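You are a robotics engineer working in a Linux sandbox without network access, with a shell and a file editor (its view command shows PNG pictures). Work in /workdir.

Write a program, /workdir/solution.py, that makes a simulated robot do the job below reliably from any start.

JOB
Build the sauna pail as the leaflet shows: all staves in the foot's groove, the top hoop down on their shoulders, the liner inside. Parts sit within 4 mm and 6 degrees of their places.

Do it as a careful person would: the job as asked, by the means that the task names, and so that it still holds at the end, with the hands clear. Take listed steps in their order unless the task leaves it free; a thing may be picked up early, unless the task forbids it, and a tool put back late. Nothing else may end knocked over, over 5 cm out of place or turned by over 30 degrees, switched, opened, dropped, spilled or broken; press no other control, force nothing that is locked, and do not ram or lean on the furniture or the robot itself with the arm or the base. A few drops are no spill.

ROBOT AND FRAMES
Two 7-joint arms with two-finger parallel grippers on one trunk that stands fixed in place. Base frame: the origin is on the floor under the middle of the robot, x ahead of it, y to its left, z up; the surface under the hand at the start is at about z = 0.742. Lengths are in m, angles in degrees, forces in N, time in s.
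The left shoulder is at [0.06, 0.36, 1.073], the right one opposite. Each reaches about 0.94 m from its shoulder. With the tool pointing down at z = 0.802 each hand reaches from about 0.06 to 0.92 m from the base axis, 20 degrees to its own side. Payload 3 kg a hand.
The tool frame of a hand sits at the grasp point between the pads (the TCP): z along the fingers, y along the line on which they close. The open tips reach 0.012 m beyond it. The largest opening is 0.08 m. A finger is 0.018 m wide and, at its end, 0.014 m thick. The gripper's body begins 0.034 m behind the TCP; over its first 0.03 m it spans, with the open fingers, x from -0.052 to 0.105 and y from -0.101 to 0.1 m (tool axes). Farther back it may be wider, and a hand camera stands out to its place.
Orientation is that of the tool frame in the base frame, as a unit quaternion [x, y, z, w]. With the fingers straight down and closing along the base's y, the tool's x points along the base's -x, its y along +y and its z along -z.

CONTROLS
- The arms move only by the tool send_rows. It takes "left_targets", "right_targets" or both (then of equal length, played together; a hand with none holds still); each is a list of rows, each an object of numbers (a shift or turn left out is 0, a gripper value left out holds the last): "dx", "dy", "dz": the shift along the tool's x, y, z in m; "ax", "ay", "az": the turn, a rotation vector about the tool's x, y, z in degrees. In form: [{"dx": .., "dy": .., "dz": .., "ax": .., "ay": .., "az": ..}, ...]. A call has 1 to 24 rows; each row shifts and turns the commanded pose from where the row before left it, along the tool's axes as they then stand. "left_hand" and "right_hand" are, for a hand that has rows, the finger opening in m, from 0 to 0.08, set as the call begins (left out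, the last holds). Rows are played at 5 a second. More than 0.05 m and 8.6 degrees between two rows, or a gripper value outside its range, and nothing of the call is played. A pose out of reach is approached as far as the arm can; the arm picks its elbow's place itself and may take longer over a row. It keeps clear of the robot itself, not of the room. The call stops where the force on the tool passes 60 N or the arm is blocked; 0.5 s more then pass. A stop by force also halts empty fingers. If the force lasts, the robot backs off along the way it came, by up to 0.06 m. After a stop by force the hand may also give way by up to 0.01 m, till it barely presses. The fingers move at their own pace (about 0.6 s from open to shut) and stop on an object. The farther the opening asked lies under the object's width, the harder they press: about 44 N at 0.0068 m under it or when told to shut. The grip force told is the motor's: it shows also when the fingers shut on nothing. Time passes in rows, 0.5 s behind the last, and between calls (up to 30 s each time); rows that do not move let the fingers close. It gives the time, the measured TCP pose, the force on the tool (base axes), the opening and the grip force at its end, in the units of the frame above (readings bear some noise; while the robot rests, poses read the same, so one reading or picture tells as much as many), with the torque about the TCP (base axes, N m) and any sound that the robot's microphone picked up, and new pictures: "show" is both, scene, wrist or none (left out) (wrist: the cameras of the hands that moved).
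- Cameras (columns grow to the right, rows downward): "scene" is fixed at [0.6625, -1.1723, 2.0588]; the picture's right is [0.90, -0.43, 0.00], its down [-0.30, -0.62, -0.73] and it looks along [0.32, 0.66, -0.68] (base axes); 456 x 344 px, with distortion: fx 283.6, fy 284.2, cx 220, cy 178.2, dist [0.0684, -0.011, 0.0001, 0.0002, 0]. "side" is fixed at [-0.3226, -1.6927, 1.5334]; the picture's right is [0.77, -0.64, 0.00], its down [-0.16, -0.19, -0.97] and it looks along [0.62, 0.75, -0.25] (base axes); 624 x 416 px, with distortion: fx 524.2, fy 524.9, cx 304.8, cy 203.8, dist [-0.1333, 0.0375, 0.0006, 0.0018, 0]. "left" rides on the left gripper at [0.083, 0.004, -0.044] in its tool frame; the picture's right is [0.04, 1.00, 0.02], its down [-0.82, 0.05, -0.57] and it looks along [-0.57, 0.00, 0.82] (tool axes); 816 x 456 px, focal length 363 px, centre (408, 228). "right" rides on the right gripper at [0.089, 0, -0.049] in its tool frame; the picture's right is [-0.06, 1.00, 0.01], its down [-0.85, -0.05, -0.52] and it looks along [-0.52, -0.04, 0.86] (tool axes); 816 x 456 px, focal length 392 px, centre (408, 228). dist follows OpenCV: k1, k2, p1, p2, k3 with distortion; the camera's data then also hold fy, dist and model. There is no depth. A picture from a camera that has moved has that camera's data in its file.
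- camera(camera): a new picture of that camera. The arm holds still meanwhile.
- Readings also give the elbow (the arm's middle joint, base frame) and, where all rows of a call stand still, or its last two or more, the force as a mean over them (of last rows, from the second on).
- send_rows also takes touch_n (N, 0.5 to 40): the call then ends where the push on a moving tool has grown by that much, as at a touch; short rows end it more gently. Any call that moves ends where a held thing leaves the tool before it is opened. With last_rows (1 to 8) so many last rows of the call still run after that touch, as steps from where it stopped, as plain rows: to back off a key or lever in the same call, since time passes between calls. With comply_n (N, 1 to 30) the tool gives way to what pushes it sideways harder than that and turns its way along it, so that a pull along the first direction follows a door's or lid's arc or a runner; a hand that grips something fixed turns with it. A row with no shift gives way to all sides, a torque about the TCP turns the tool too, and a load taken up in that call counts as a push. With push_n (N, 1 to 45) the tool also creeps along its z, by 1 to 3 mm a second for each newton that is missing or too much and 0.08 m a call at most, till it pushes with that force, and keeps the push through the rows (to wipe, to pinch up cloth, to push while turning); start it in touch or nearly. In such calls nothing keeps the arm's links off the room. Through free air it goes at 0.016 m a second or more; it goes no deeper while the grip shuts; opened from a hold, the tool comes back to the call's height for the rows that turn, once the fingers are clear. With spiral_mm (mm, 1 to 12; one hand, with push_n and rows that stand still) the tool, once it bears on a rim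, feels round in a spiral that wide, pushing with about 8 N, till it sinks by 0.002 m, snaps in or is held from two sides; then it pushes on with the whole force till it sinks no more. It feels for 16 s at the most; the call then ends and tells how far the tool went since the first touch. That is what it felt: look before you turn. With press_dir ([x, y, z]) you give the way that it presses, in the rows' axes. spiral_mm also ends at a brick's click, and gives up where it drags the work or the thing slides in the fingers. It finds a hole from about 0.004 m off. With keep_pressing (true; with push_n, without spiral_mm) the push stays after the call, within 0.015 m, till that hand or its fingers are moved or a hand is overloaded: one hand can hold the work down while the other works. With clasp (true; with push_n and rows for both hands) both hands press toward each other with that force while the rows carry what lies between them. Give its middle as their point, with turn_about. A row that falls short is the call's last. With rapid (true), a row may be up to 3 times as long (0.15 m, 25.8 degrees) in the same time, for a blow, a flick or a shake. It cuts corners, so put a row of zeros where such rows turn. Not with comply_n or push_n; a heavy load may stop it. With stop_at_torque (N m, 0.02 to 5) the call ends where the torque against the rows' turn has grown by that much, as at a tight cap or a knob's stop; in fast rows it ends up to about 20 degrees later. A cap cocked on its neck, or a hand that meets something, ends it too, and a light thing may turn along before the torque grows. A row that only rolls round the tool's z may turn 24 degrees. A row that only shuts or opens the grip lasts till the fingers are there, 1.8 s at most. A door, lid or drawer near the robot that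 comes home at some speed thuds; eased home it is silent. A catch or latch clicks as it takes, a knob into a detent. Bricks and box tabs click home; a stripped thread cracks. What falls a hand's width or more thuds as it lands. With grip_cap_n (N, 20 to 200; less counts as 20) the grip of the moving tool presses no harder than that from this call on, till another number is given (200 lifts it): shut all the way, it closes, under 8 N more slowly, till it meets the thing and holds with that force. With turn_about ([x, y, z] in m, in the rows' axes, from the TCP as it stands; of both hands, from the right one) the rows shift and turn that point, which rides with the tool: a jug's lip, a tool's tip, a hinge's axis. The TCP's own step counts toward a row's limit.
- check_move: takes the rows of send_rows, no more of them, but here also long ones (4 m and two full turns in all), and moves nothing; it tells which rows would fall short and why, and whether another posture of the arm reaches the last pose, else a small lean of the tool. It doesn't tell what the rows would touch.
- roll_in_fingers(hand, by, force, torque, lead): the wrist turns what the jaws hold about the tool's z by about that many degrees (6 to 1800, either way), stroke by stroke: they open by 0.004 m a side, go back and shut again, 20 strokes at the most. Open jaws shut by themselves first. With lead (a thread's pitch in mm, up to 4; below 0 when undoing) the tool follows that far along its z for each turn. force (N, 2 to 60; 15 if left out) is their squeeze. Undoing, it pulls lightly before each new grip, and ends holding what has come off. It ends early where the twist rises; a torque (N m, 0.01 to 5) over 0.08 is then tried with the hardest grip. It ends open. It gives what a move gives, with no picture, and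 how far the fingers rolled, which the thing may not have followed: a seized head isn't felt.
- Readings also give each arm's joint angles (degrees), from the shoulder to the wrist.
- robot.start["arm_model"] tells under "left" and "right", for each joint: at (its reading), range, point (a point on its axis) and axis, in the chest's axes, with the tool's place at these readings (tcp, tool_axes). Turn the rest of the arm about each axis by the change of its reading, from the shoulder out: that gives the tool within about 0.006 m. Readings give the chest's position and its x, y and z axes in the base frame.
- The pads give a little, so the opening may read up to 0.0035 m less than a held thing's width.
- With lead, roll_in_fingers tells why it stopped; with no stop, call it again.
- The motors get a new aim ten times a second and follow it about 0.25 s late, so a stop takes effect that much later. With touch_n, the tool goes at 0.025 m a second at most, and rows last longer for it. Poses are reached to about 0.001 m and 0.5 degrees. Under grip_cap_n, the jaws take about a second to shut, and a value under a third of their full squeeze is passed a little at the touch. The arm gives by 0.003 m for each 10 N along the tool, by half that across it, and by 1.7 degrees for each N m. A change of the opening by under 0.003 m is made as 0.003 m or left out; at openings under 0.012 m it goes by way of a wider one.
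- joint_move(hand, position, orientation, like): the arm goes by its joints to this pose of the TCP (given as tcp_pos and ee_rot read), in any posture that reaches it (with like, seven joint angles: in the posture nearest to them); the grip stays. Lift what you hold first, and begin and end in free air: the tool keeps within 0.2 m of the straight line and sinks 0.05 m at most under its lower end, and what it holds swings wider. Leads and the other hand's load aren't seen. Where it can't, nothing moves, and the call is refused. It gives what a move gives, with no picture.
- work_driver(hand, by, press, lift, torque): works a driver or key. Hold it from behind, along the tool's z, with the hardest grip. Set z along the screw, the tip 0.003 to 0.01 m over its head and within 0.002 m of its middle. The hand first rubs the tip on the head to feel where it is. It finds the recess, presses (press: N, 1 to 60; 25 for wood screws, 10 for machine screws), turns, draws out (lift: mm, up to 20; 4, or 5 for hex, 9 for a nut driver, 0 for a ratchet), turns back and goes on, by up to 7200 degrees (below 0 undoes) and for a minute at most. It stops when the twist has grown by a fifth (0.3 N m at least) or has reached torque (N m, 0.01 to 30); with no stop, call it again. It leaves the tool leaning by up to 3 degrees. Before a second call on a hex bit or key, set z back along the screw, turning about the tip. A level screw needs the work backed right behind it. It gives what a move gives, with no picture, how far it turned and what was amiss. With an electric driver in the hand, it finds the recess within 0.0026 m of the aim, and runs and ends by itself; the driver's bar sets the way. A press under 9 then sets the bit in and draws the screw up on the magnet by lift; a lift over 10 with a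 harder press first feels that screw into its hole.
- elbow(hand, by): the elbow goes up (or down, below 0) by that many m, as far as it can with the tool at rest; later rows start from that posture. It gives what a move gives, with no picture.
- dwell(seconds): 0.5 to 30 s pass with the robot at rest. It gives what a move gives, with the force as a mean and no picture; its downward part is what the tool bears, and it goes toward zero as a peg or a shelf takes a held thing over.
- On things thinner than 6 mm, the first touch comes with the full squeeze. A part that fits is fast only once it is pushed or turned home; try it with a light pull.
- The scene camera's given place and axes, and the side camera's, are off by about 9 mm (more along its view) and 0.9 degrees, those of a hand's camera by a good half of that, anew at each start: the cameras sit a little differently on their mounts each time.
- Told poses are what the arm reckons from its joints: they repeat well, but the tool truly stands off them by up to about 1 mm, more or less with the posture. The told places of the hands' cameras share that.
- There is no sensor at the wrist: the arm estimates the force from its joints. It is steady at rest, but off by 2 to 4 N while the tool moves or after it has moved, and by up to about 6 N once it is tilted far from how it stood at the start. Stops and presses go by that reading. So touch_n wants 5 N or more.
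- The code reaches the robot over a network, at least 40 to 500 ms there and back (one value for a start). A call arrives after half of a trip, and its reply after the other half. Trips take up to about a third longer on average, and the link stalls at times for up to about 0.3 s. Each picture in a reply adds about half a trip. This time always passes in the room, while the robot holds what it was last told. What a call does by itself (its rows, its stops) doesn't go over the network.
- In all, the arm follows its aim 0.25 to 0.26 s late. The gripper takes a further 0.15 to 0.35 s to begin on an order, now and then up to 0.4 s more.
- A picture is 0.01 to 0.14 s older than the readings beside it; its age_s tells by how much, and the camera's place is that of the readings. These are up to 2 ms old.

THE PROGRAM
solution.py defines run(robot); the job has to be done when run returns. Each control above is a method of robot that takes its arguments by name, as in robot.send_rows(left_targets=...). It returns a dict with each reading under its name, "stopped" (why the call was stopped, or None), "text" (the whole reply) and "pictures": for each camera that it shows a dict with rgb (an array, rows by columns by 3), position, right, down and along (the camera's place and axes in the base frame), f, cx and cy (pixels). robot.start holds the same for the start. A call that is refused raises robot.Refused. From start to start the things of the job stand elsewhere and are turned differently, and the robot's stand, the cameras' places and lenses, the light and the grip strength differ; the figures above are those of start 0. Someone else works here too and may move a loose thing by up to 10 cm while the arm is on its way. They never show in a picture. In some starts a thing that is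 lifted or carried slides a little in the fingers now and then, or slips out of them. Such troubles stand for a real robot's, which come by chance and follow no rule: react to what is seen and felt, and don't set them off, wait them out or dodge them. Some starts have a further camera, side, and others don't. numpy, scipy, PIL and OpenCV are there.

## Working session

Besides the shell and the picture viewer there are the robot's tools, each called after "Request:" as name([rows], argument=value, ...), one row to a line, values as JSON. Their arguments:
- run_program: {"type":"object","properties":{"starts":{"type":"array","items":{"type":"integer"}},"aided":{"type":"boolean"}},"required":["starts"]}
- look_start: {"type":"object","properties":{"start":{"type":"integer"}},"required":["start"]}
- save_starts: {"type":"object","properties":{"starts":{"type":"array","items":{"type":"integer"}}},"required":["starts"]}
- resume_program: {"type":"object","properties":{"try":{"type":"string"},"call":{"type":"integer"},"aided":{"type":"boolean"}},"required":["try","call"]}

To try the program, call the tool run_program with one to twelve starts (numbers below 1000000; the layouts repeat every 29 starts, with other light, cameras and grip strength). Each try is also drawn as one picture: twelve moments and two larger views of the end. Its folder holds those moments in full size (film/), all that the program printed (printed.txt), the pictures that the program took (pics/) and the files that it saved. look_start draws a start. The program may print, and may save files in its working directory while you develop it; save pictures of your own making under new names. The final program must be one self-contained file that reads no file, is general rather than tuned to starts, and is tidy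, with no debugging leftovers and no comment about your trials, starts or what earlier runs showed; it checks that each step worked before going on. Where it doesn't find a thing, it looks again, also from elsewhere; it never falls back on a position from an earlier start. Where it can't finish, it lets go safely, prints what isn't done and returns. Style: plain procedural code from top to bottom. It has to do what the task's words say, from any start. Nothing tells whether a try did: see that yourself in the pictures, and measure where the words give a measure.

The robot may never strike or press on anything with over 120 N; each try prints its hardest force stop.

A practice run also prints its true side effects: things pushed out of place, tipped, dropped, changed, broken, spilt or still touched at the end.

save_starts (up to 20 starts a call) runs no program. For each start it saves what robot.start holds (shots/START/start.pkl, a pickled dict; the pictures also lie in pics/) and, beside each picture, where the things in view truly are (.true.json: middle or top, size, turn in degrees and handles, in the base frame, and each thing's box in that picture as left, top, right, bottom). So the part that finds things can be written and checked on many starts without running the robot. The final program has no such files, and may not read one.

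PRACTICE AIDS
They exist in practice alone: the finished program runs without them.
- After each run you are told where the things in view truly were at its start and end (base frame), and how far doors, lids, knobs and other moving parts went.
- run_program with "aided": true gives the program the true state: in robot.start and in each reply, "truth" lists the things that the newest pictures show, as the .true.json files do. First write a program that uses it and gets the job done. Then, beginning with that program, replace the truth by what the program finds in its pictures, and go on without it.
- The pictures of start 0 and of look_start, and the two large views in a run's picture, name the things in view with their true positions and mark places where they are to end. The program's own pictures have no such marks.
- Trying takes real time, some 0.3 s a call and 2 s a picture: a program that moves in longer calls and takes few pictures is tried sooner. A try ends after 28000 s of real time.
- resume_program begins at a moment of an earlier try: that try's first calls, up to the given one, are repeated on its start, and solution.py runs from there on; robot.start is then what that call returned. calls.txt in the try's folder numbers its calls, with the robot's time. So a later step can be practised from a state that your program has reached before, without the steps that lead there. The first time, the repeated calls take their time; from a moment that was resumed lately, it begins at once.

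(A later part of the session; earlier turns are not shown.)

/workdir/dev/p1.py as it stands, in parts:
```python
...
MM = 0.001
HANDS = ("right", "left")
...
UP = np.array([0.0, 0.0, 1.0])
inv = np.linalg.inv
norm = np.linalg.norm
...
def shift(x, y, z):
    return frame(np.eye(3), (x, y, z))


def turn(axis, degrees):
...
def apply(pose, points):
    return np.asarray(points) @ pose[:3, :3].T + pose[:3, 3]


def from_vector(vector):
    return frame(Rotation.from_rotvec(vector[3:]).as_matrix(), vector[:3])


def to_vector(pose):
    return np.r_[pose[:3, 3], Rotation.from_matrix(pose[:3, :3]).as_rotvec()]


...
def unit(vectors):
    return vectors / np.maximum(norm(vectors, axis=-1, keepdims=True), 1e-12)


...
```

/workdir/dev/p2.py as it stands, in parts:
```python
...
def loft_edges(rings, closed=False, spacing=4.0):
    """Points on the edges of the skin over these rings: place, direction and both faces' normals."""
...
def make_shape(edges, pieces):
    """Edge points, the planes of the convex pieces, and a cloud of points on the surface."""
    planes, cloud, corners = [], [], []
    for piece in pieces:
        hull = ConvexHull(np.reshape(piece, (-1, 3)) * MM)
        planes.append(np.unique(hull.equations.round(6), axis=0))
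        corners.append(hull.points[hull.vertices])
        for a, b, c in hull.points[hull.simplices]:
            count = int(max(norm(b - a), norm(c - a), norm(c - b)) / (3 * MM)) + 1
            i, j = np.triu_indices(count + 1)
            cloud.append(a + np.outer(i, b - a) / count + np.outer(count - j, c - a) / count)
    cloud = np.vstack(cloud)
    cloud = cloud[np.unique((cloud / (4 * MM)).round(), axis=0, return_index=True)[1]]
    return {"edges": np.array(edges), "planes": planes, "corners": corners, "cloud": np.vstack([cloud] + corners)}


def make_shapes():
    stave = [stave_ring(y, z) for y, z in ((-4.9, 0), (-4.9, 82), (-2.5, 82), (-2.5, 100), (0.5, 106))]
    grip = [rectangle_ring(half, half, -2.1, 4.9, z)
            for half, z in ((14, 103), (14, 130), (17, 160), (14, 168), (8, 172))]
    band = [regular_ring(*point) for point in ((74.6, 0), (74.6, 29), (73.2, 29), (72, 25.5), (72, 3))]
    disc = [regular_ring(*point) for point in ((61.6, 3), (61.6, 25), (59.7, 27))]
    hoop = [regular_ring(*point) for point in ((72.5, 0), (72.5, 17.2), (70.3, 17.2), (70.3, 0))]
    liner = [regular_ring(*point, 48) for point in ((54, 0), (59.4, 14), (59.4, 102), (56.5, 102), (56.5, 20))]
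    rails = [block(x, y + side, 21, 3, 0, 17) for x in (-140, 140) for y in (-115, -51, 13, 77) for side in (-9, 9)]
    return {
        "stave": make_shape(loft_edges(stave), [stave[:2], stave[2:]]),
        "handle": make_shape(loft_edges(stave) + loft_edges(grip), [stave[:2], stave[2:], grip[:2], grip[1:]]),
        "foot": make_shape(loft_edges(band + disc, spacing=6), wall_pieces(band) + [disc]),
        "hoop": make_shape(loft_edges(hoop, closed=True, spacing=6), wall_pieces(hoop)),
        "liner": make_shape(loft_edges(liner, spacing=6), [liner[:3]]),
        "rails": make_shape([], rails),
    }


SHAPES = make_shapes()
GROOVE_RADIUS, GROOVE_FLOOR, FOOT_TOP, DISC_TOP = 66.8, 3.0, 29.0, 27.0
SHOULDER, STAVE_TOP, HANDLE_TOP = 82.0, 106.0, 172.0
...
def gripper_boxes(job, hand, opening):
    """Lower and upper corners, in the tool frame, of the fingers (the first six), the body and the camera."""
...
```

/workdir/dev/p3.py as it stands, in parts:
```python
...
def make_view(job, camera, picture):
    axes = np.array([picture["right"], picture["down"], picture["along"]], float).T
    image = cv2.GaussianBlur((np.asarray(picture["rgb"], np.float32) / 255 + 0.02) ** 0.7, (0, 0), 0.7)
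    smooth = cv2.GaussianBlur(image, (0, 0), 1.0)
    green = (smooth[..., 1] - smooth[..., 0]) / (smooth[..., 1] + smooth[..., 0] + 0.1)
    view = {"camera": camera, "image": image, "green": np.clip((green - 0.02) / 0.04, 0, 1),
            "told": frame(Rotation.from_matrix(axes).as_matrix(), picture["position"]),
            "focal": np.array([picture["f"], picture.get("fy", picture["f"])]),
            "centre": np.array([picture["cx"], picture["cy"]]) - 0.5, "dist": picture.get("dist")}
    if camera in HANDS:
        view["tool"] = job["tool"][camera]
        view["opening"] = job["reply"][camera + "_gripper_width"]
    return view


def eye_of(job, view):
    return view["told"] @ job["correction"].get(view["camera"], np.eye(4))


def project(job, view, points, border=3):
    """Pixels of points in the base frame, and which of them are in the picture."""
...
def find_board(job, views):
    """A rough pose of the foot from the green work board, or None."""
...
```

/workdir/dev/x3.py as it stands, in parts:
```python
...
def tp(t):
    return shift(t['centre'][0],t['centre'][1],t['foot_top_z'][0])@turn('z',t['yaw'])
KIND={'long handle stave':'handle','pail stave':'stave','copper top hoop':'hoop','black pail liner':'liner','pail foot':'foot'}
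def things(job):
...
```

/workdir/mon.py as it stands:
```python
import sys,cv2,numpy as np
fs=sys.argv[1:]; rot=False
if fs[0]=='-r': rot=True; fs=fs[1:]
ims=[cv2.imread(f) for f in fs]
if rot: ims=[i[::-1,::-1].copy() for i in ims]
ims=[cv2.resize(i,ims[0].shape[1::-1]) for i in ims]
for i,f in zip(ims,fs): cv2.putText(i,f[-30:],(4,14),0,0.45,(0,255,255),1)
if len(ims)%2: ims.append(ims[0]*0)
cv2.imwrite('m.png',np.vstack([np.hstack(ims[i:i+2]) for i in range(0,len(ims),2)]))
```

View /workdir/m.png

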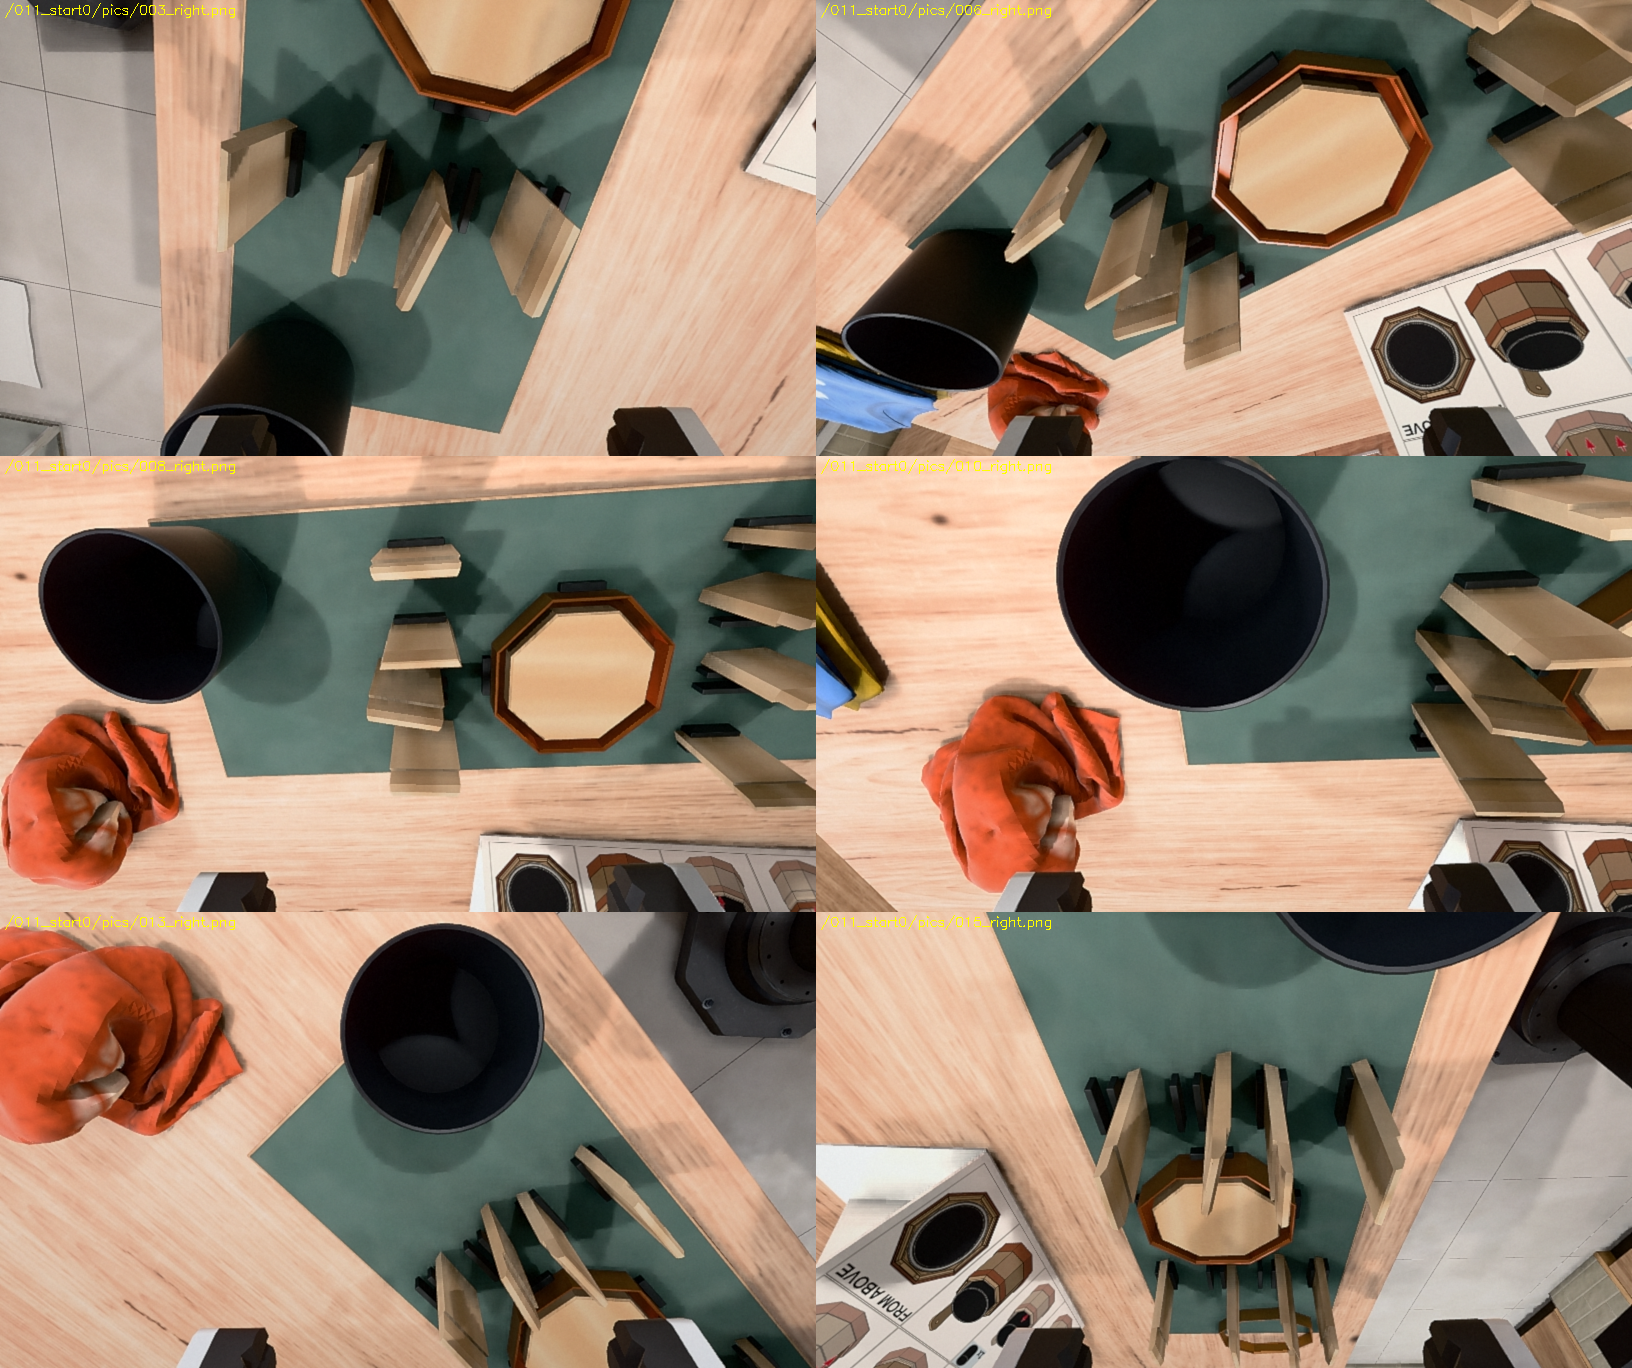

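```bash
cd /workdir && P=runs/007_start0/pics; ls $P | grep -v scene | grep png | tr '\n' ' '; python3 mon.py $P/017_right.png $P/057_right.png $P/155_right.png $P/172_right.png $P/189_right.png $P/178_right.png
```

```text
000_left.png 000_right.png 000_side.png 017_right.png 024_right.png 037_right.png 044_right.png 057_right.png 064_right.png 077_right.png 084_right.png 097_right.png 104_right.png 118_right.png 124_right.png 136_right.png 142_right.png 155_right.png 161_right.png 172_right.png 178_right.png 189_right.png 195_right.png 209_right.png 214_right.png 225_right.png 232_right.png 234_right.png 235_right.png 236_right.png 
```

View /workdir/m.png

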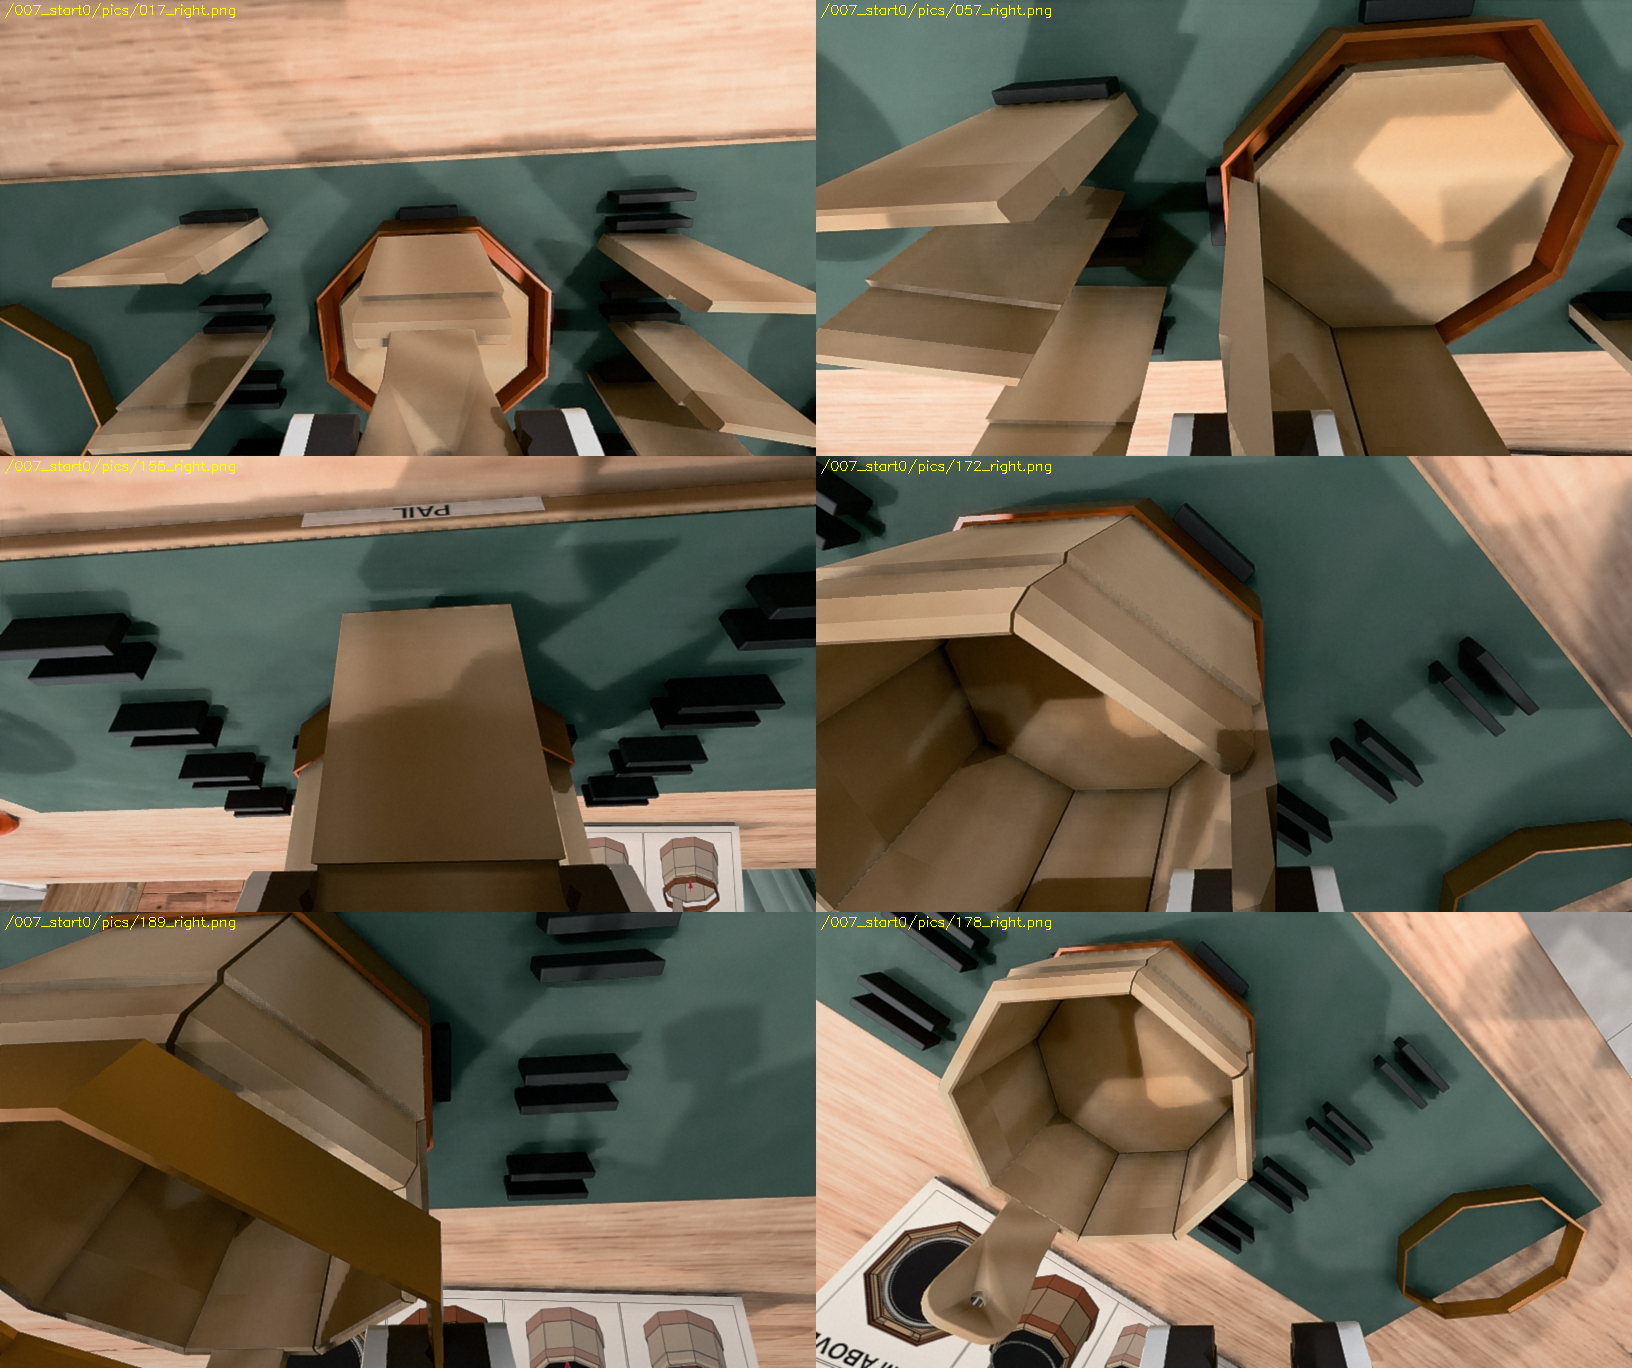

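```bash
cd /workdir && python3 - <<'E'
import re
s=open('dev/p2.py').read()
s=s.replace('''    return {"edges": np.array(edges), "planes": planes, "corners"''','''    planes = np.array([np.resize(piece, (max(map(len, planes)), 4)) for piece in planes])
    return {"edges": np.array(edges), "planes": planes, "corners"''')
s=s.replace('"liner": make_shape(loft_edges(liner, spacing=6), [liner[:3]]),','"liner": make_shape(loft_edges(liner, spacing=6), [np.array(liner)[:3, ::2]]),')
s=s.replace('66.8, 3.0, 29.0','66.8, 4.0, 29.0').replace('(72, 3))','(72, 4))').replace('((61.6, 3),','((61.6, 4),')
open('dev/p2.py','w').write(s)
s=open('dev/p3.py').read()
s=s.replace('''    view = {"camera": camera, "image": image,''','''    view = {"camera": camera, "pose": np.eye(4), "image": image,''')
s=s.replace('''    return view["told"] @ job["correction"].get(view["camera"], np.eye(4))''','''    """The camera's pose: as told, corrected for how it sits on its mount and for the arm's error at this view."""
    if view["camera"] not in HANDS:
        return view["told"]
    return view["told"] @ job["correction"][view["camera"]]["pose"] @ view["pose"]''')
open('dev/p3.py','w').write(s)
E
cat > dev/p4.py <<'E'


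# ---------------------------------------------------------------- fitting shapes to pictures

def crosses(planes, points, eye):
    """Which lines from the points to the eye pass through one of these convex pieces."""
    near = np.tensordot(points, planes[..., :3], (1, 2)) + planes[..., 3] + 0.2 * MM
    far = planes[..., :3] @ eye + planes[..., 3] + 0.2 * MM
    part = near / np.where(near == far, 1e-9, near - far)
    enter = np.where(near > 0, np.where(far < 0, part, 2.0), 0.0).max(-1)
    leave = np.where(far > 0, part, 1.0).min(-1)
    return (enter < np.minimum(leave, 1.0)).any(-1)


def hidden(job, view, points, things):
    """Which points lie behind one of the things or behind the camera's own fingers."""
    eye = eye_of(job, view)[:3, 3]
    boxes = gripper_boxes(job, view["camera"], view["opening"])[:6] + np.array([[-2, -0.5, -1], [2, 0.5, 1.5]]) * MM
    planes = np.array([np.c_[np.r_[-np.eye(3), np.eye(3)], np.r_[low, -high]] for low, high in boxes])
    covered = crosses(planes, apply(inv(view["tool"]), points), apply(inv(view["tool"]), eye))
    rays = unit(points - eye)
    for thing in things:
        shape = SHAPES[thing["kind"]]
        middle = apply(thing["pose"], job["scale"] * shape["middle"])
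        close = ~covered & (norm(np.cross(rays, middle - eye), axis=1) < job["scale"] * shape["radius"])
        if close.any():
            local = apply(inv(thing["pose"]), np.vstack([points[close], eye])) / job["scale"]
            covered[close] = crosses(shape["planes"], local[:-1], local[-1])
    return covered


def edges_in_view(job, view, thing, things):
    """The thing's edge points that this view shows, and which of them are on its outline."""
    edges = SHAPES[thing["kind"]]["edges"]
    sight = unit(apply(inv(thing["pose"]), eye_of(job, view)[:3, 3]) - job["scale"] * edges[:, 0])
    first, second = (sight * edges[:, 2]).sum(1), (sight * edges[:, 3]).sum(1)
    outline = first * second < 0
    crease = (np.minimum(first, second) > 0.1) & ((edges[:, 2] * edges[:, 3]).sum(1) < 0.92)
    points = apply(thing["pose"], job["scale"] * edges[:, 0])
    shown = (outline | crease) & project(job, view, points)[1]
    if shown.any():
        shown[shown] = ~hidden(job, view, points[shown], things)
    return edges[shown], outline[shown]


def nearest_edges(job, view, thing, edges, reach):
    """For each edge point the picture's edge within reach (pixels): its place, normal and strength (0 to 1)."""
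    points = apply(thing["pose"], job["scale"] * edges[:, 0])
    pixels = project(job, view, points)[0]
    along = unit(project(job, view, points + MM * edges[:, 1] @ thing["pose"][:3, :3].T)[0] - pixels)
    across = along[:, ::-1] * (1, -1)
    offsets = np.arange(-np.ceil(reach) - 2, np.ceil(reach) + 2.1, 1.0 if reach > 4 else 0.5)
    profile = 0
    for aside in (-1.5, 0, 1.5):
        spots = (pixels + aside * along)[:, None] + offsets[:, None] * across[:, None]
        profile = profile + cv2.remap(view["image"], spots.astype(np.float32), None, cv2.INTER_CUBIC,
                                      borderMode=cv2.BORDER_REPLICATE) / 3
    pitch = offsets[1] - offsets[0]
    slope = norm(profile[:, 2:] - profile[:, :-2], axis=2) / (2 * pitch)
    before, here, after = slope[:, :-2], slope[:, 1:-1], slope[:, 2:]
    places = offsets[2:-2] + 0.5 * pitch * np.clip((after - before) / np.maximum(2 * here - before - after, 1e-9), -1, 1)
    strength = np.where((here > before) & (here >= after), here ** 2 / (here ** 2 + view["grain"] ** 2), 0.0)
    best = np.arange(len(edges)), (strength * here ** 0.3 * np.exp(-1.5 * (places / reach) ** 2)).argmax(1)
    return pixels + places[best][:, None] * across, across, strength[best] * (abs(places[best]) < reach)


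def leeway(item, millimetres, degrees, pivot=np.eye(4), about=None):
    """How far a fit may take the pose of a thing, view or camera from a prior one, in the axes of a pivot on it."""
    spread = np.r_[np.broadcast_to(millimetres, 3) * MM, np.radians(np.broadcast_to(degrees, 3))]
    return {"item": item, "spread": spread, "pivot": pivot, "prior": item["pose"] if about is None else about}


def fit(job, views, things, leeways, reaches, scenery=(), scale_spread=1e-6):
    """Move what has leeway until the things' edges lie on the pictures' edges, searching within shrinking reaches."""
    size = 6 * len(leeways) + 1
    first_scale = job["scale"]
    for reach in reaches:
        matches = []
        for view in views:
            for thing in things:
                edges, outline = edges_in_view(job, view, thing, [*things, *scenery])
                edges, outline = (edges[outline], outline[outline]) if reach > 4 else (edges, outline)
                if len(edges) > 2:
                    found, across, strength = nearest_edges(job, view, thing, edges, reach)
                    matches.append((view, thing, edges[:, 0], found, across, strength * np.where(outline, 1.0, 0.5)))
        for width in (0.6 * reach, 0.4 * reach, 0.3 * reach):
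            stiffness = np.r_[np.ravel([way["spread"] for way in leeways]), scale_spread] ** -2.0
            offsets = [to_vector(inv(way["prior"] @ way["pivot"]) @ way["item"]["pose"] @ way["pivot"]) for way in leeways]
            normal, pull = np.diag(stiffness), -stiffness * np.r_[np.ravel(offsets), job["scale"] - first_scale]
            for view, thing, model, found, across, strength in matches:
                eye = eye_of(job, view)
                points = apply(thing["pose"], job["scale"] * model)
                local = apply(inv(eye), points)
                miss = ((found - project(job, view, points)[0]) * across).sum(1)
                rate = across * view["focal"] / local[:, 2:]
                rate = np.c_[rate, -(rate * local[:, :2]).sum(1) / local[:, 2]] @ eye[:3, :3].T
                rows = np.zeros((len(miss), size))
                rows[:, -1] = (rate @ thing["pose"][:3, :3] * model).sum(1)
                for index, way in enumerate(leeways):
                    if way["item"] is thing:
                        axes, sign = thing["pose"] @ way["pivot"], 1
                    elif way["item"] is view or way["item"] is job["correction"][view["camera"]]:
                        axes, sign = eye, -1
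                    else:
                        continue
                    push = sign * rate @ axes[:3, :3]
                    rows[:, 6 * index:6 * index + 6] = np.c_[push, np.cross(apply(inv(axes), points), push)]
                weights = strength / (1 + (miss / width) ** 2) ** 2 / (1.0 + 0.3 * reach) ** 2
                normal += rows.T @ (rows * weights[:, None])
                pull += rows.T @ (weights * miss)
            step = np.linalg.solve(normal, pull)
            job["scale"] += step[-1]
            for way, change in zip(leeways, step[:-1].reshape(-1, 6)):
                way["item"]["pose"] = way["item"]["pose"] @ way["pivot"] @ from_vector(change) @ inv(way["pivot"])


def support(job, views, thing, scenery=()):
    """The share of the thing's visible edges that the pictures confirm, and how many points were tried."""
    confirmed = tried = 0.0
    for view in views:
        edges, outline = edges_in_view(job, view, thing, [thing, *scenery])
        if len(edges):
            found, _, strength = nearest_edges(job, view, thing, edges, 2)
            miss = norm(found - project(job, view, apply(thing["pose"], job["scale"] * edges[:, 0]))[0], axis=1)
            weights = np.where(outline, 1.0, 0.5)
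            confirmed += weights @ (strength * np.exp(-0.5 * (miss / 0.8) ** 2))
            tried += weights.sum()
    return confirmed / (tried + 5), tried
E
python3 - <<'E'
s=open('/workdir/dev/p2.py').read()
s=s.replace('''    return {"edges": np.array(edges), "planes": planes, "corners": corners, "cloud": np.vstack([cloud] + corners)}''','''    middle = (cloud.min(0) + cloud.max(0)) / 2
    return {"edges": np.array(edges), "planes": planes, "corners": corners, "cloud": np.vstack([cloud] + corners),
            "middle": middle, "radius": norm(np.vstack(corners) - middle, axis=1).max()}''')
open('/workdir/dev/p2.py','w').write(s)
s=open('/workdir/dev/p3.py').read()
s=s.replace('''    if camera in HANDS:
        view["tool"]''','''    view["grain"] = 0.015
    if camera in HANDS:
        view["tool"]''')
open('/workdir/dev/p3.py','w').write(s)
E
cat > ut.py <<'E'
import os,pickle,sys,time
os.environ['OMP_NUM_THREADS']='1';os.environ['OPENBLAS_NUM_THREADS']='1'
import glob
for _f in sorted(glob.glob('/workdir/dev/p[0-9]*.py')): exec(compile(open(_f).read(),_f,'exec'))
np.set_printoptions(suppress=True,linewidth=200,precision=2)
KIND={'long handle stave':'handle','pail stave':'stave','copper top hoop':'hoop','black pail liner':'liner','pail foot':'foot'}
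def tp(t): return shift(t['centre'][0],t['centre'][1],t['foot_top_z'][0])@turn('z',t['yaw'])
def vec(P): v=to_vector(P); return np.r_[v[:3]*1e3,np.degrees(v[3:])]
def load(path):
    L=pickle.load(open(path,'rb'))
    job=dict(tool={},mount={},correction={h:dict(pose=np.eye(4)) for h in HANDS},scale=1.0)
    V=[];T=[]
    for e in L:
        job['reply']=e['reply']; job['tool']=e['tool']
        v=make_view(job,e['camera'],e['picture']); v['rgb']=e['picture']['rgb']; V.append(v)
        if e['camera'] in HANDS: job['mount'].setdefault(e['camera'],inv(v['tool'])@v['told'])
        for t in e['reply'].get('truth',[]):
            if not any(b['name']==t['name'] and b.get('centre')==t.get('centre') for b in T): T.append(t)
    k=[t['size'][0]/.732 for t in T if 'board' in t['name']] or [t['size'][2]/.172 for t in T if 'long' in t['name']]
    return job,V,[dict(kind=KIND[t['name']],pose=tp(t),t=t) for t in T if t['name'] in KIND],k[0]
def draw(job,view,things,scenery=(),z=2,crop=None):
    im=cv2.resize(np.ascontiguousarray(view['rgb'][...,::-1]),None,fx=z,fy=z,interpolation=cv2.INTER_CUBIC)
    for t in things:
        e,o=edges_in_view(job,view,t,[*things,*scenery])
        px=project(job,view,apply(t['pose'],job['scale']*e[:,0]))[0]
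        for p,q in zip(px,o): cv2.circle(im,tuple(np.round(((p+.5)*z-.5)*16).astype(int)),14,(255,255,0) if q else (255,0,255),-1,cv2.LINE_AA,4)
    if crop is not None:
        c=(project(job,view,crop[0])[0]*z).astype(int); w,h=crop[1:]
        im=cv2.getRectSubPix(im,(w,h),(float(c[0]),float(c[1])))
    return im
def grid(ims,n=2,name='m.png'):
    ims=list(ims)
    while len(ims)%n: ims.append(ims[0]*0)
    cv2.imwrite(name,np.vstack([np.hstack(ims[i:i+n]) for i in range(0,len(ims),n)]))
E
cat > t2.py <<'E'
from ut import *
for s in map(int,sys.argv[1:]):
    job,V,T,k=load(f'runs/011_start{s}/views.pkl')
    job['board']=find_board(job,V[:-12]); V=V[-12:]
    if s==2: T.append(dict(kind='foot',pose=shift(.805,-.139,T[0]['pose'][2,3])@turn('z',-105)))
    if s==10: T.append(dict(kind='foot',pose=shift(.733,-.351,T[0]['pose'][2,3])@turn('z',-104)))
    things=[dict(t) for t in T]; F=[t for t in things if t['kind']=='foot']
    if not F: print(s,'no foot'); continue
    F=F[0]
    rails=dict(kind='rails',pose=F['pose'])
    cams=[leeway(job['correction'][h],5,.8) for h in HANDS]
    t0=time.time()
    ways=[leeway(t,5,(3,3,5) if t['kind']=='hoop' else (.2,.2,5)) for t in things]
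    fit(job,V,things,cams+ways,(16,12,8,6,4),[rails],.03)
    fit(job,V,things,cams+ways+[leeway(v,.4,.05) for v in V],(3,2,2),[rails],.03)
    print(s,'k',round(k,3),round(job['scale'],3),'t',round(time.time()-t0,1),[vec(job['correction'][h]['pose']) for h in HANDS])
    for t,u in zip(things,T): print('  ',t['kind'],(t['pose']-u['pose'])[:3,3]*1e3,vec(inv(u['pose'])@t['pose'])[3:],np.array(support(job,V,t,things+[rails])))
    print(np.array([vec(v['pose']) for v in V]).std(0))
    pickle.dump((job['correction'],job['scale'],[v['pose'] for v in V],things),open(f'/tmp/fit{s}.pkl','wb'))
cv2.imwrite('m.png',draw(job,V[1],things,[rails]))
E
python3 t2.py 2 7 0
```

```text
2 k 1.031 1.031 t 2.9 [array([ 2.61, -5.03,  3.8 , -0.17, -0.01,  0.18]), array([ 1.65,  3.06,  4.17, -0.49,  0.02,  0.26])]
   handle [-0.34  0.25  1.48] [ 0.08 -0.    0.48] [  0.8 987. ]
   stave [ 0.11 -0.12 -2.16] [-0.01 -0.    0.56] [  0.64 881.5 ]
   stave [ 0.38 -0.08  1.05] [ 0.11  0.   -0.06] [  0.84 882.  ]
   stave [-0.37  0.09  1.18] [ 0.02 -0.01  0.46] [  0.86 824.5 ]
   stave [-0.52  0.22  1.34] [ 0.03 -0.02  0.47] [  0.84 762.  ]
   stave [0.22 0.82 0.93] [ 0.15 -0.01  0.22] [  0.81 925.  ]
   stave [0.33 0.77 1.03] [ 0.02 -0.    0.5 ] [  0.85 871.5 ]
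   stave [0.76 0.71 1.21] [ 0.25 -0.01  0.29] [  0.83 951.5 ]
   hoop [-0.35  0.96  0.76] [-0.05  0.18 -0.31] [   0.85 1111.  ]
   liner [ 0.03 -0.73  0.92] [-0.03 -0.1  -0.76] [  0.66 600.  ]
   foot [0.1  0.07 0.78] [-0.08 -0.07  0.42] [   0.84 2171.  ]
   foot [0.1  0.07 0.78] [-0.08 -0.07  0.42] [   0.84 2171.  ]
[0.12 0.12 0.14 0.01 0.01 0.01]
7 k 0.959 0.953 t 2.2 [array([ 2.5 , -1.05, -4.35,  0.98, -0.13,  0.03]), array([-3.08, -0.7 , -6.08, -0.05,  0.2 , -0.27])]
   handle [0.85 0.2  0.16] [0.07 0.06 0.25] [  0.68 956.5 ]
   stave [ 0.6   0.32 -1.1 ] [ 0.01 -0.04  0.14] [  0.76 744.  ]
   stave [ 1.09  1.45 -1.56] [0.03 0.05 0.03] [  0.61 921.  ]
   stave [ 0.97  1.66 -1.44] [-0.   -0.02  0.1 ] [  0.57 754.5 ]
   stave [-1.13 -0.48  4.69] [-0.02  0.01  2.81] [  0.27 715.  ]
   stave [ 0.03  1.29 -0.5 ] [-0.08 -0.04  0.16] [  0.63 746.5 ]
   stave [-0.23  0.07 -0.71] [-0.06 -0.02  0.17] [  0.7 759. ]
   stave [-0.26  0.19 -0.72] [ 0.08 -0.    0.16] [  0.72 912.5 ]
   hoop [ 0.16 -0.39 -0.78] [-0.08  0.15 -0.14] [   0.82 1037.5 ]
   liner [2.05 1.72 0.09] [ 0.09 -0.02 -0.99] [  0.48 520.5 ]
   foot [ 0.66  0.59 -0.99] [-0.04 -0.07  0.14] [   0.66 2188.5 ]
[0.16 0.15 0.17 0.02 0.02 0.01]
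0 k 1.0 0.997 t 2.2 [array([ 1.18, -1.7 ,  5.29,  0.96, -0.6 , -0.09]), array([ 4.46,  1.02, -3.88,  0.02,  0.56, -0.25])]
   handle [-0.4  -0.53  0.61] [ 0.06 -0.06 -0.49] [   0.7 1051.5]
   stave [-0.21  0.62  0.2 ] [ 0.11  0.02 -0.24] [  0.77 882.  ]
   stave [-0.1   0.19  0.11] [ 0.    0.06 -0.33] [  0.78 879.5 ]
   stave [-1.07  0.49  0.61] [ 0.14 -0.03  0.07] [  0.83 721.  ]
   stave [-1.52  0.02 -3.82] [ 0.02 -0.01  0.11] [  0.58 749.  ]
   stave [-1.41  0.22  0.85] [0.15 0.01 0.04] [  0.75 741.  ]
   stave [-0.29  0.55  0.83] [-0.06  0.   -0.02] [  0.81 785.  ]
   stave [-0.66 -0.38  0.45] [-0.01  0.03 -0.27] [  0.77 688.5 ]
   hoop [-0.74 -0.71  0.37] [ 0.   -0.09 -0.49] [   0.71 1114.  ]
   liner [-0.93  0.45  0.58] [-0.01  0.07  3.63] [  0.63 566.  ]
   foot [-0.65  0.61  0.51] [-0.11 -0.03  0.05] [   0.72 2098.5 ]
[0.16 0.15 0.12 0.01 0.02 0.01]
```

View /workdir/m.png

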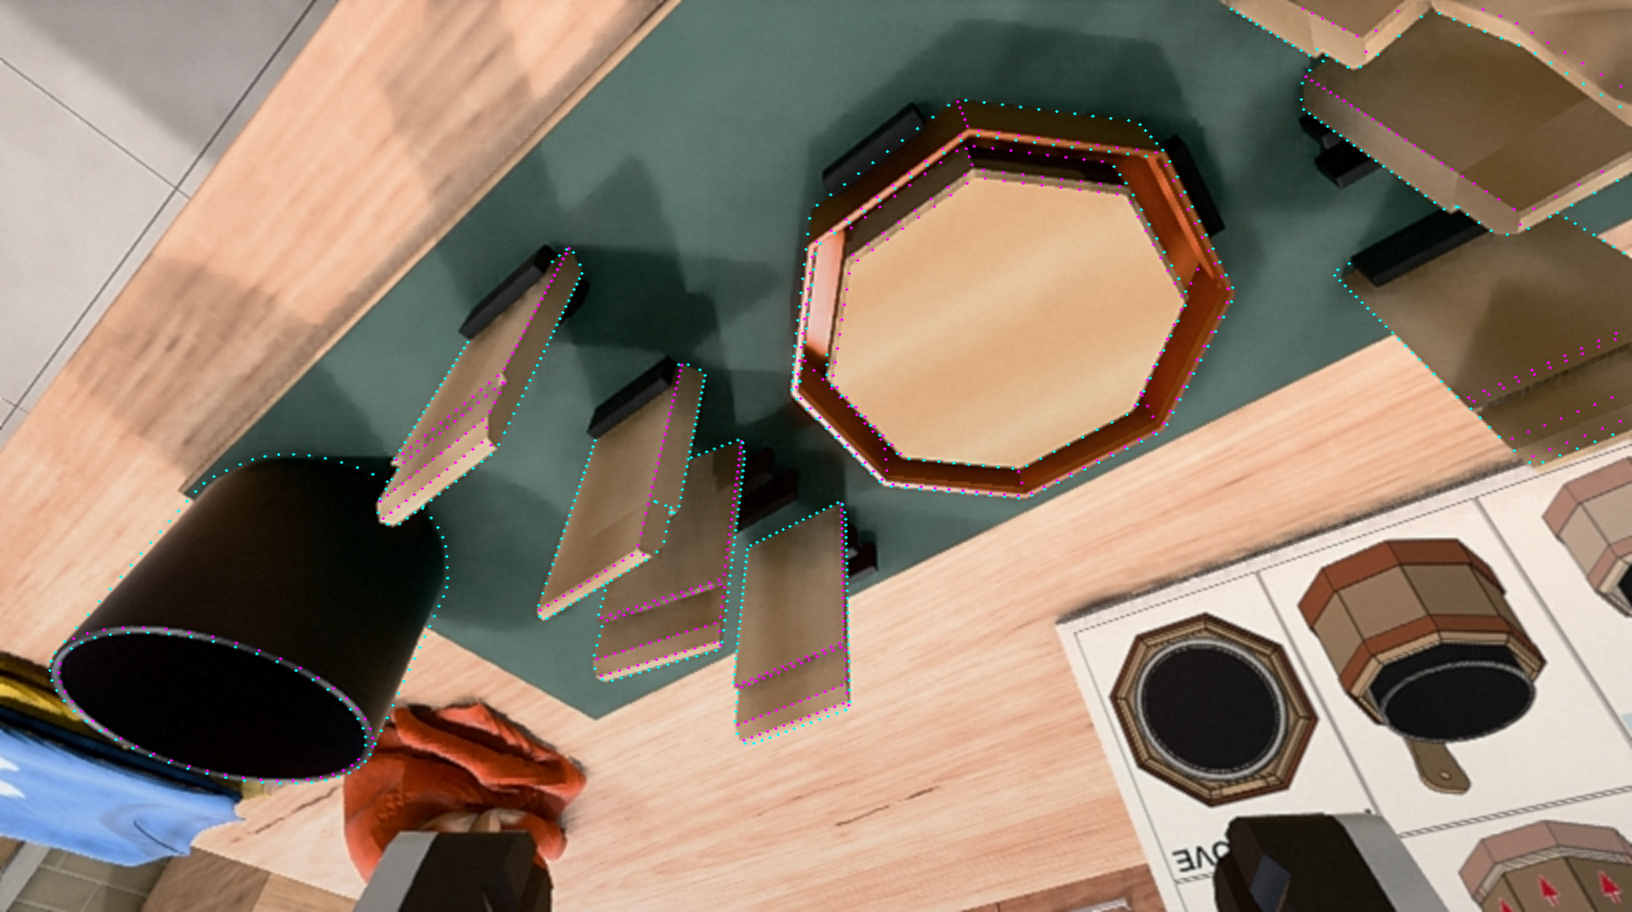

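```bash
cd /workdir && cat > t3.py <<'E'
from ut import *
from collections import defaultdict
acc=defaultdict(list)
ims=[]
for s in (0,2,7,10,12,13,16,18):
    job,V,T,k=load(f'runs/011_start{s}/views.pkl')
    V=V[-12:]; job['scale']=k
    things=[dict(t) for t in T]; F=[t for t in things if t['kind']=='foot'][0]
    rails=dict(kind='rails',pose=F['pose'])
    cams=[leeway(job['correction'][h],5,.8) for h in HANDS]
    ways=[leeway(t,(1,1,3 if t['kind']=='hoop' else .1),(3,3,1) if t['kind']=='hoop' else (.02,.02,1)) for t in things]
    fit(job,V,things,cams+ways,(16,12,8,6,4),[rails],.001)
    ways=[leeway(t,1,(3,3,1) if t['kind']=='hoop' else (.02,.02,1)) for t in things]
    fit(job,V,things,cams+ways+[leeway(v,.4,.05) for v in V],(3,2,2),[rails],.01)
    print(s,'k',round(k,3),round(job['scale'],3),[vec(job['correction'][h]['pose']) for h in HANDS],np.array([support(job,V,t,things+[rails])[0] for t in things]))
    d=np.array([(t['pose']-u['pose'])[:3,3]*1e3 for t,u in zip(things,T)]); print('   ',d.mean(0),d.std(0))
    pickle.dump((job['correction'],job['scale'],[v['pose'] for v in V],things),open(f'/tmp/fit{s}.pkl','wb'))
    for v in V:
        for t in things:
            e,o=edges_in_view(job,v,t,things+[rails])
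            if len(e)<3: continue
            f,a,st=nearest_edges(job,v,t,e,2.5)
            P=apply(t['pose'],job['scale']*e[:,0]); p=project(job,v,P)[0]; m=((f-p)*a).sum(1)
            g=np.stack([((project(job,v,P+MM*t['pose'][:3,i])[0]-p)*a).sum(1) for i in range(3)],1)
            for ee,gg,mm,w in zip(e,g,m,st):
                if w<.5: continue
                x,y,z=ee[0]*1e3; d=ee[1]
                if t['kind']=='stave':
                    if abs(d[0])>.9: acc[('stave x-edge y,z',round(y,1),round(z,1))].append((gg[1],gg[2],mm))
                    elif abs(d[2])>.95: acc[('stave z-edge x,y',round(abs(x),1),round(y,1))].append((gg[0]*np.sign(x),gg[1],mm))
                elif t['kind']!='handle' and abs(d[2])<.1:
                    n=np.cross(d,UP); n*=np.sign(n@ee[0]); acc[(t['kind'],round(n@ee[0]*1e3,1),round(z,1))].append((gg@n,gg[2],mm))
for key in sorted(acc):
    A=np.array(acc[key]); w=np.ones(len(A))
    for _ in range(8):
        x=np.linalg.lstsq(A[:,:2]*w[:,None],A[:,2]*w,rcond=None)[0]; r=A[:,2]-A[:,:2]@x; w=1/np.sqrt(1+(r/.5)**2)
    print(key[0],np.array(key[1:]),len(A),x,'mad',round(np.median(abs(r)),2))
E
python3 t3.py
cat > t4.py <<'E'
from ut import *
def loadfit(s):
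    job,V,T,k=load(f'runs/011_start{s}/views.pkl'); V=V[-12:]
    job['correction'],job['scale'],P,things=pickle.load(open(f'/tmp/fit{s}.pkl','rb'))
    for v,p in zip(V,P): v['pose']=p
    return job,V,things
if __name__=='__main__':
  ims=[]
  for s in (2,12):
    job,V,things=loadfit(s)
    H=[t for t in things if t['kind']=='handle'][0]
    c=apply(H['pose'],[0,0,.135])
    for v in V:
        if project(job,v,c,50)[1] and len(ims)<12: ims.append(draw(job,v,[H],things,2,(c,400,400)))
  grid(ims,4)
E
python3 t4.py
```

```text
0 k 1.0 0.997 [array([ 1.21, -2.  ,  5.62,  0.94, -0.62, -0.1 ]), array([ 4.61,  0.56, -3.65, -0.01,  0.55, -0.27])] [0.69 0.76 0.78 0.83 0.73 0.74 0.8  0.77 0.72 0.62 0.72]
    [-0.63  0.1  -0.02] [0.38 0.39 0.25]
2 k 1.031 1.031 [array([ 2.73, -5.55,  4.48, -0.19, -0.02,  0.18]), array([ 1.59,  2.46,  4.82, -0.52,  0.02,  0.26])] [0.8  0.81 0.84 0.86 0.84 0.8  0.84 0.8  0.85 0.7  0.84]
    [-0.02  0.31  0.19] [0.31 0.42 0.19]
7 k 0.959 0.956 [array([ 2.13, -0.22, -5.12,  0.99, -0.11,  0.09]), array([-2.86, -0.04, -7.5 , -0.01,  0.17, -0.24])] [0.68 0.74 0.61 0.58 0.38 0.61 0.72 0.73 0.81 0.46 0.65]
    [ 0.61  0.48 -0.07] [0.76 0.47 0.28]
10 k 1.008 1.008 [array([ 1.51, -2.15, -5.08, -0.38, -0.37,  0.75]), array([ 2.07, -1.21,  0.03,  0.02,  0.34, -0.14])] [0.76 0.82 0.79 0.79 0.83 0.83 0.82 0.8  0.8  0.57 0.78]
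    [ 0.53 -0.27  0.02] [0.25 0.39 0.33]
12 k 0.97 0.968 [array([ 4.53, -0.95, -6.37,  0.37,  0.42, -0.12]), array([-1.16, -1.27, -0.99, -0.01, -0.08, -0.04])] [0.68 0.74 0.78 0.81 0.83 0.71 0.78 0.73 0.44 0.55 0.73]
    [0.45 0.21 0.14] [0.54 0.35 0.23]
13 k 0.97 0.971 [array([  5.5 ,   1.98, -14.19,   0.33,  -0.14,   0.25]), array([ 2.07, -0.8 , -1.35, -0.07, -0.2 ,  0.89])] [0.75 0.82 0.73 0.77 0.74 0.8  0.77 0.8  0.82 0.41 0.73]
    [ 0.28 -0.5   0.87] [0.3  0.49 2.55]
16 k 1.014 1.014 [array([-0.79,  5.83, -2.47,  0.22,  0.08, -0.13]), array([ 3.35, -5.13,  3.91, -0.13, -0.11,  0.  ])] [0.73 0.77 0.79 0.81 0.82 0.81 0.83 0.79 0.81 0.58 0.78]
    [0.17 0.06 0.09] [0.33 0.35 0.21]
18 k 1.015 1.014 [array([ 2.56, -1.34,  2.27,  0.39,  0.34,  0.1 ]), array([-0.55,  2.96, -0.84,  0.03,  0.53,  0.31])] [0.73 0.8  0.81 0.86 0.81 0.78 0.81 0.81 0.76 0.69 0.78]
    [-0.43  0.02  0.06] [0.37 0.4  0.24]
foot [59.7 27. ] 3671 [0.04 0.08] mad 0.25
foot [61.6  4. ] 731 [-0.16 -0.46] mad 0.38
foot [61.6 25. ] 3276 [ 0.03 -0.31] mad 0.2
foot [72.  4.] 948 [-0.32 -0.61] mad 0.26
foot [72.  25.5] 744 [0.58 3.3 ] mad 0.32
foot [73.2 29. ] 4865 [-0.3   0.18] mad 0.37
foot [74.6  0. ] 1867 [-0.17 -0.47] mad 0.25
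foot [74.6 29. ] 4819 [ 0.24 -0.32] mad 0.26
hoop [70.3  0. ] 1720 [0.08 0.13] mad 0.22
hoop [70.3 17.2] 2775 [0.22 0.34] mad 0.41
hoop [72.5  0. ] 1315 [-0.13 -0.08] mad 0.15
hoop [72.5 17.2] 3233 [-0.03 -0.26] mad 0.27
liner [54.  0.] 437 [-1.79  0.  ] mad 0.29
liner [ 56.5 102. ] 1651 [-0.    0.05] mad 0.23
liner [59.4 14. ] 214 [0.18 4.39] mad 0.96
liner [ 59.4 102. ] 1643 [ 0.05 -0.11] mad 0.22
stave x-edge y,z [-4.9  0. ] 1718 [-0.04  1.32] mad 0.22
stave x-edge y,z [-4.9 82. ] 3231 [0.03 0.79] mad 0.22
stave x-edge y,z [-2.5 82. ] 2812 [0.1  0.63] mad 0.26
stave x-edge y,z [ -2.5 100. ] 3993 [0.01 0.1 ] mad 0.2
stave x-edge y,z [  0.5 106. ] 5055 [-0.1  -0.14] mad 0.17
stave x-edge y,z [4.9 0. ] 1080 [0.09 1.28] mad 0.31
stave x-edge y,z [  4.9 106. ] 4741 [ 0.03 -0.89] mad 0.3
stave z-edge x,y [25.1  4.9] 13364 [0.1  0.08] mad 0.19
stave z-edge x,y [28.1 -2.5] 2598 [0.04 0.01] mad 0.2
stave z-edge x,y [29.1 -4.9] 12492 [ 0.08 -0.09] mad 0.17
```

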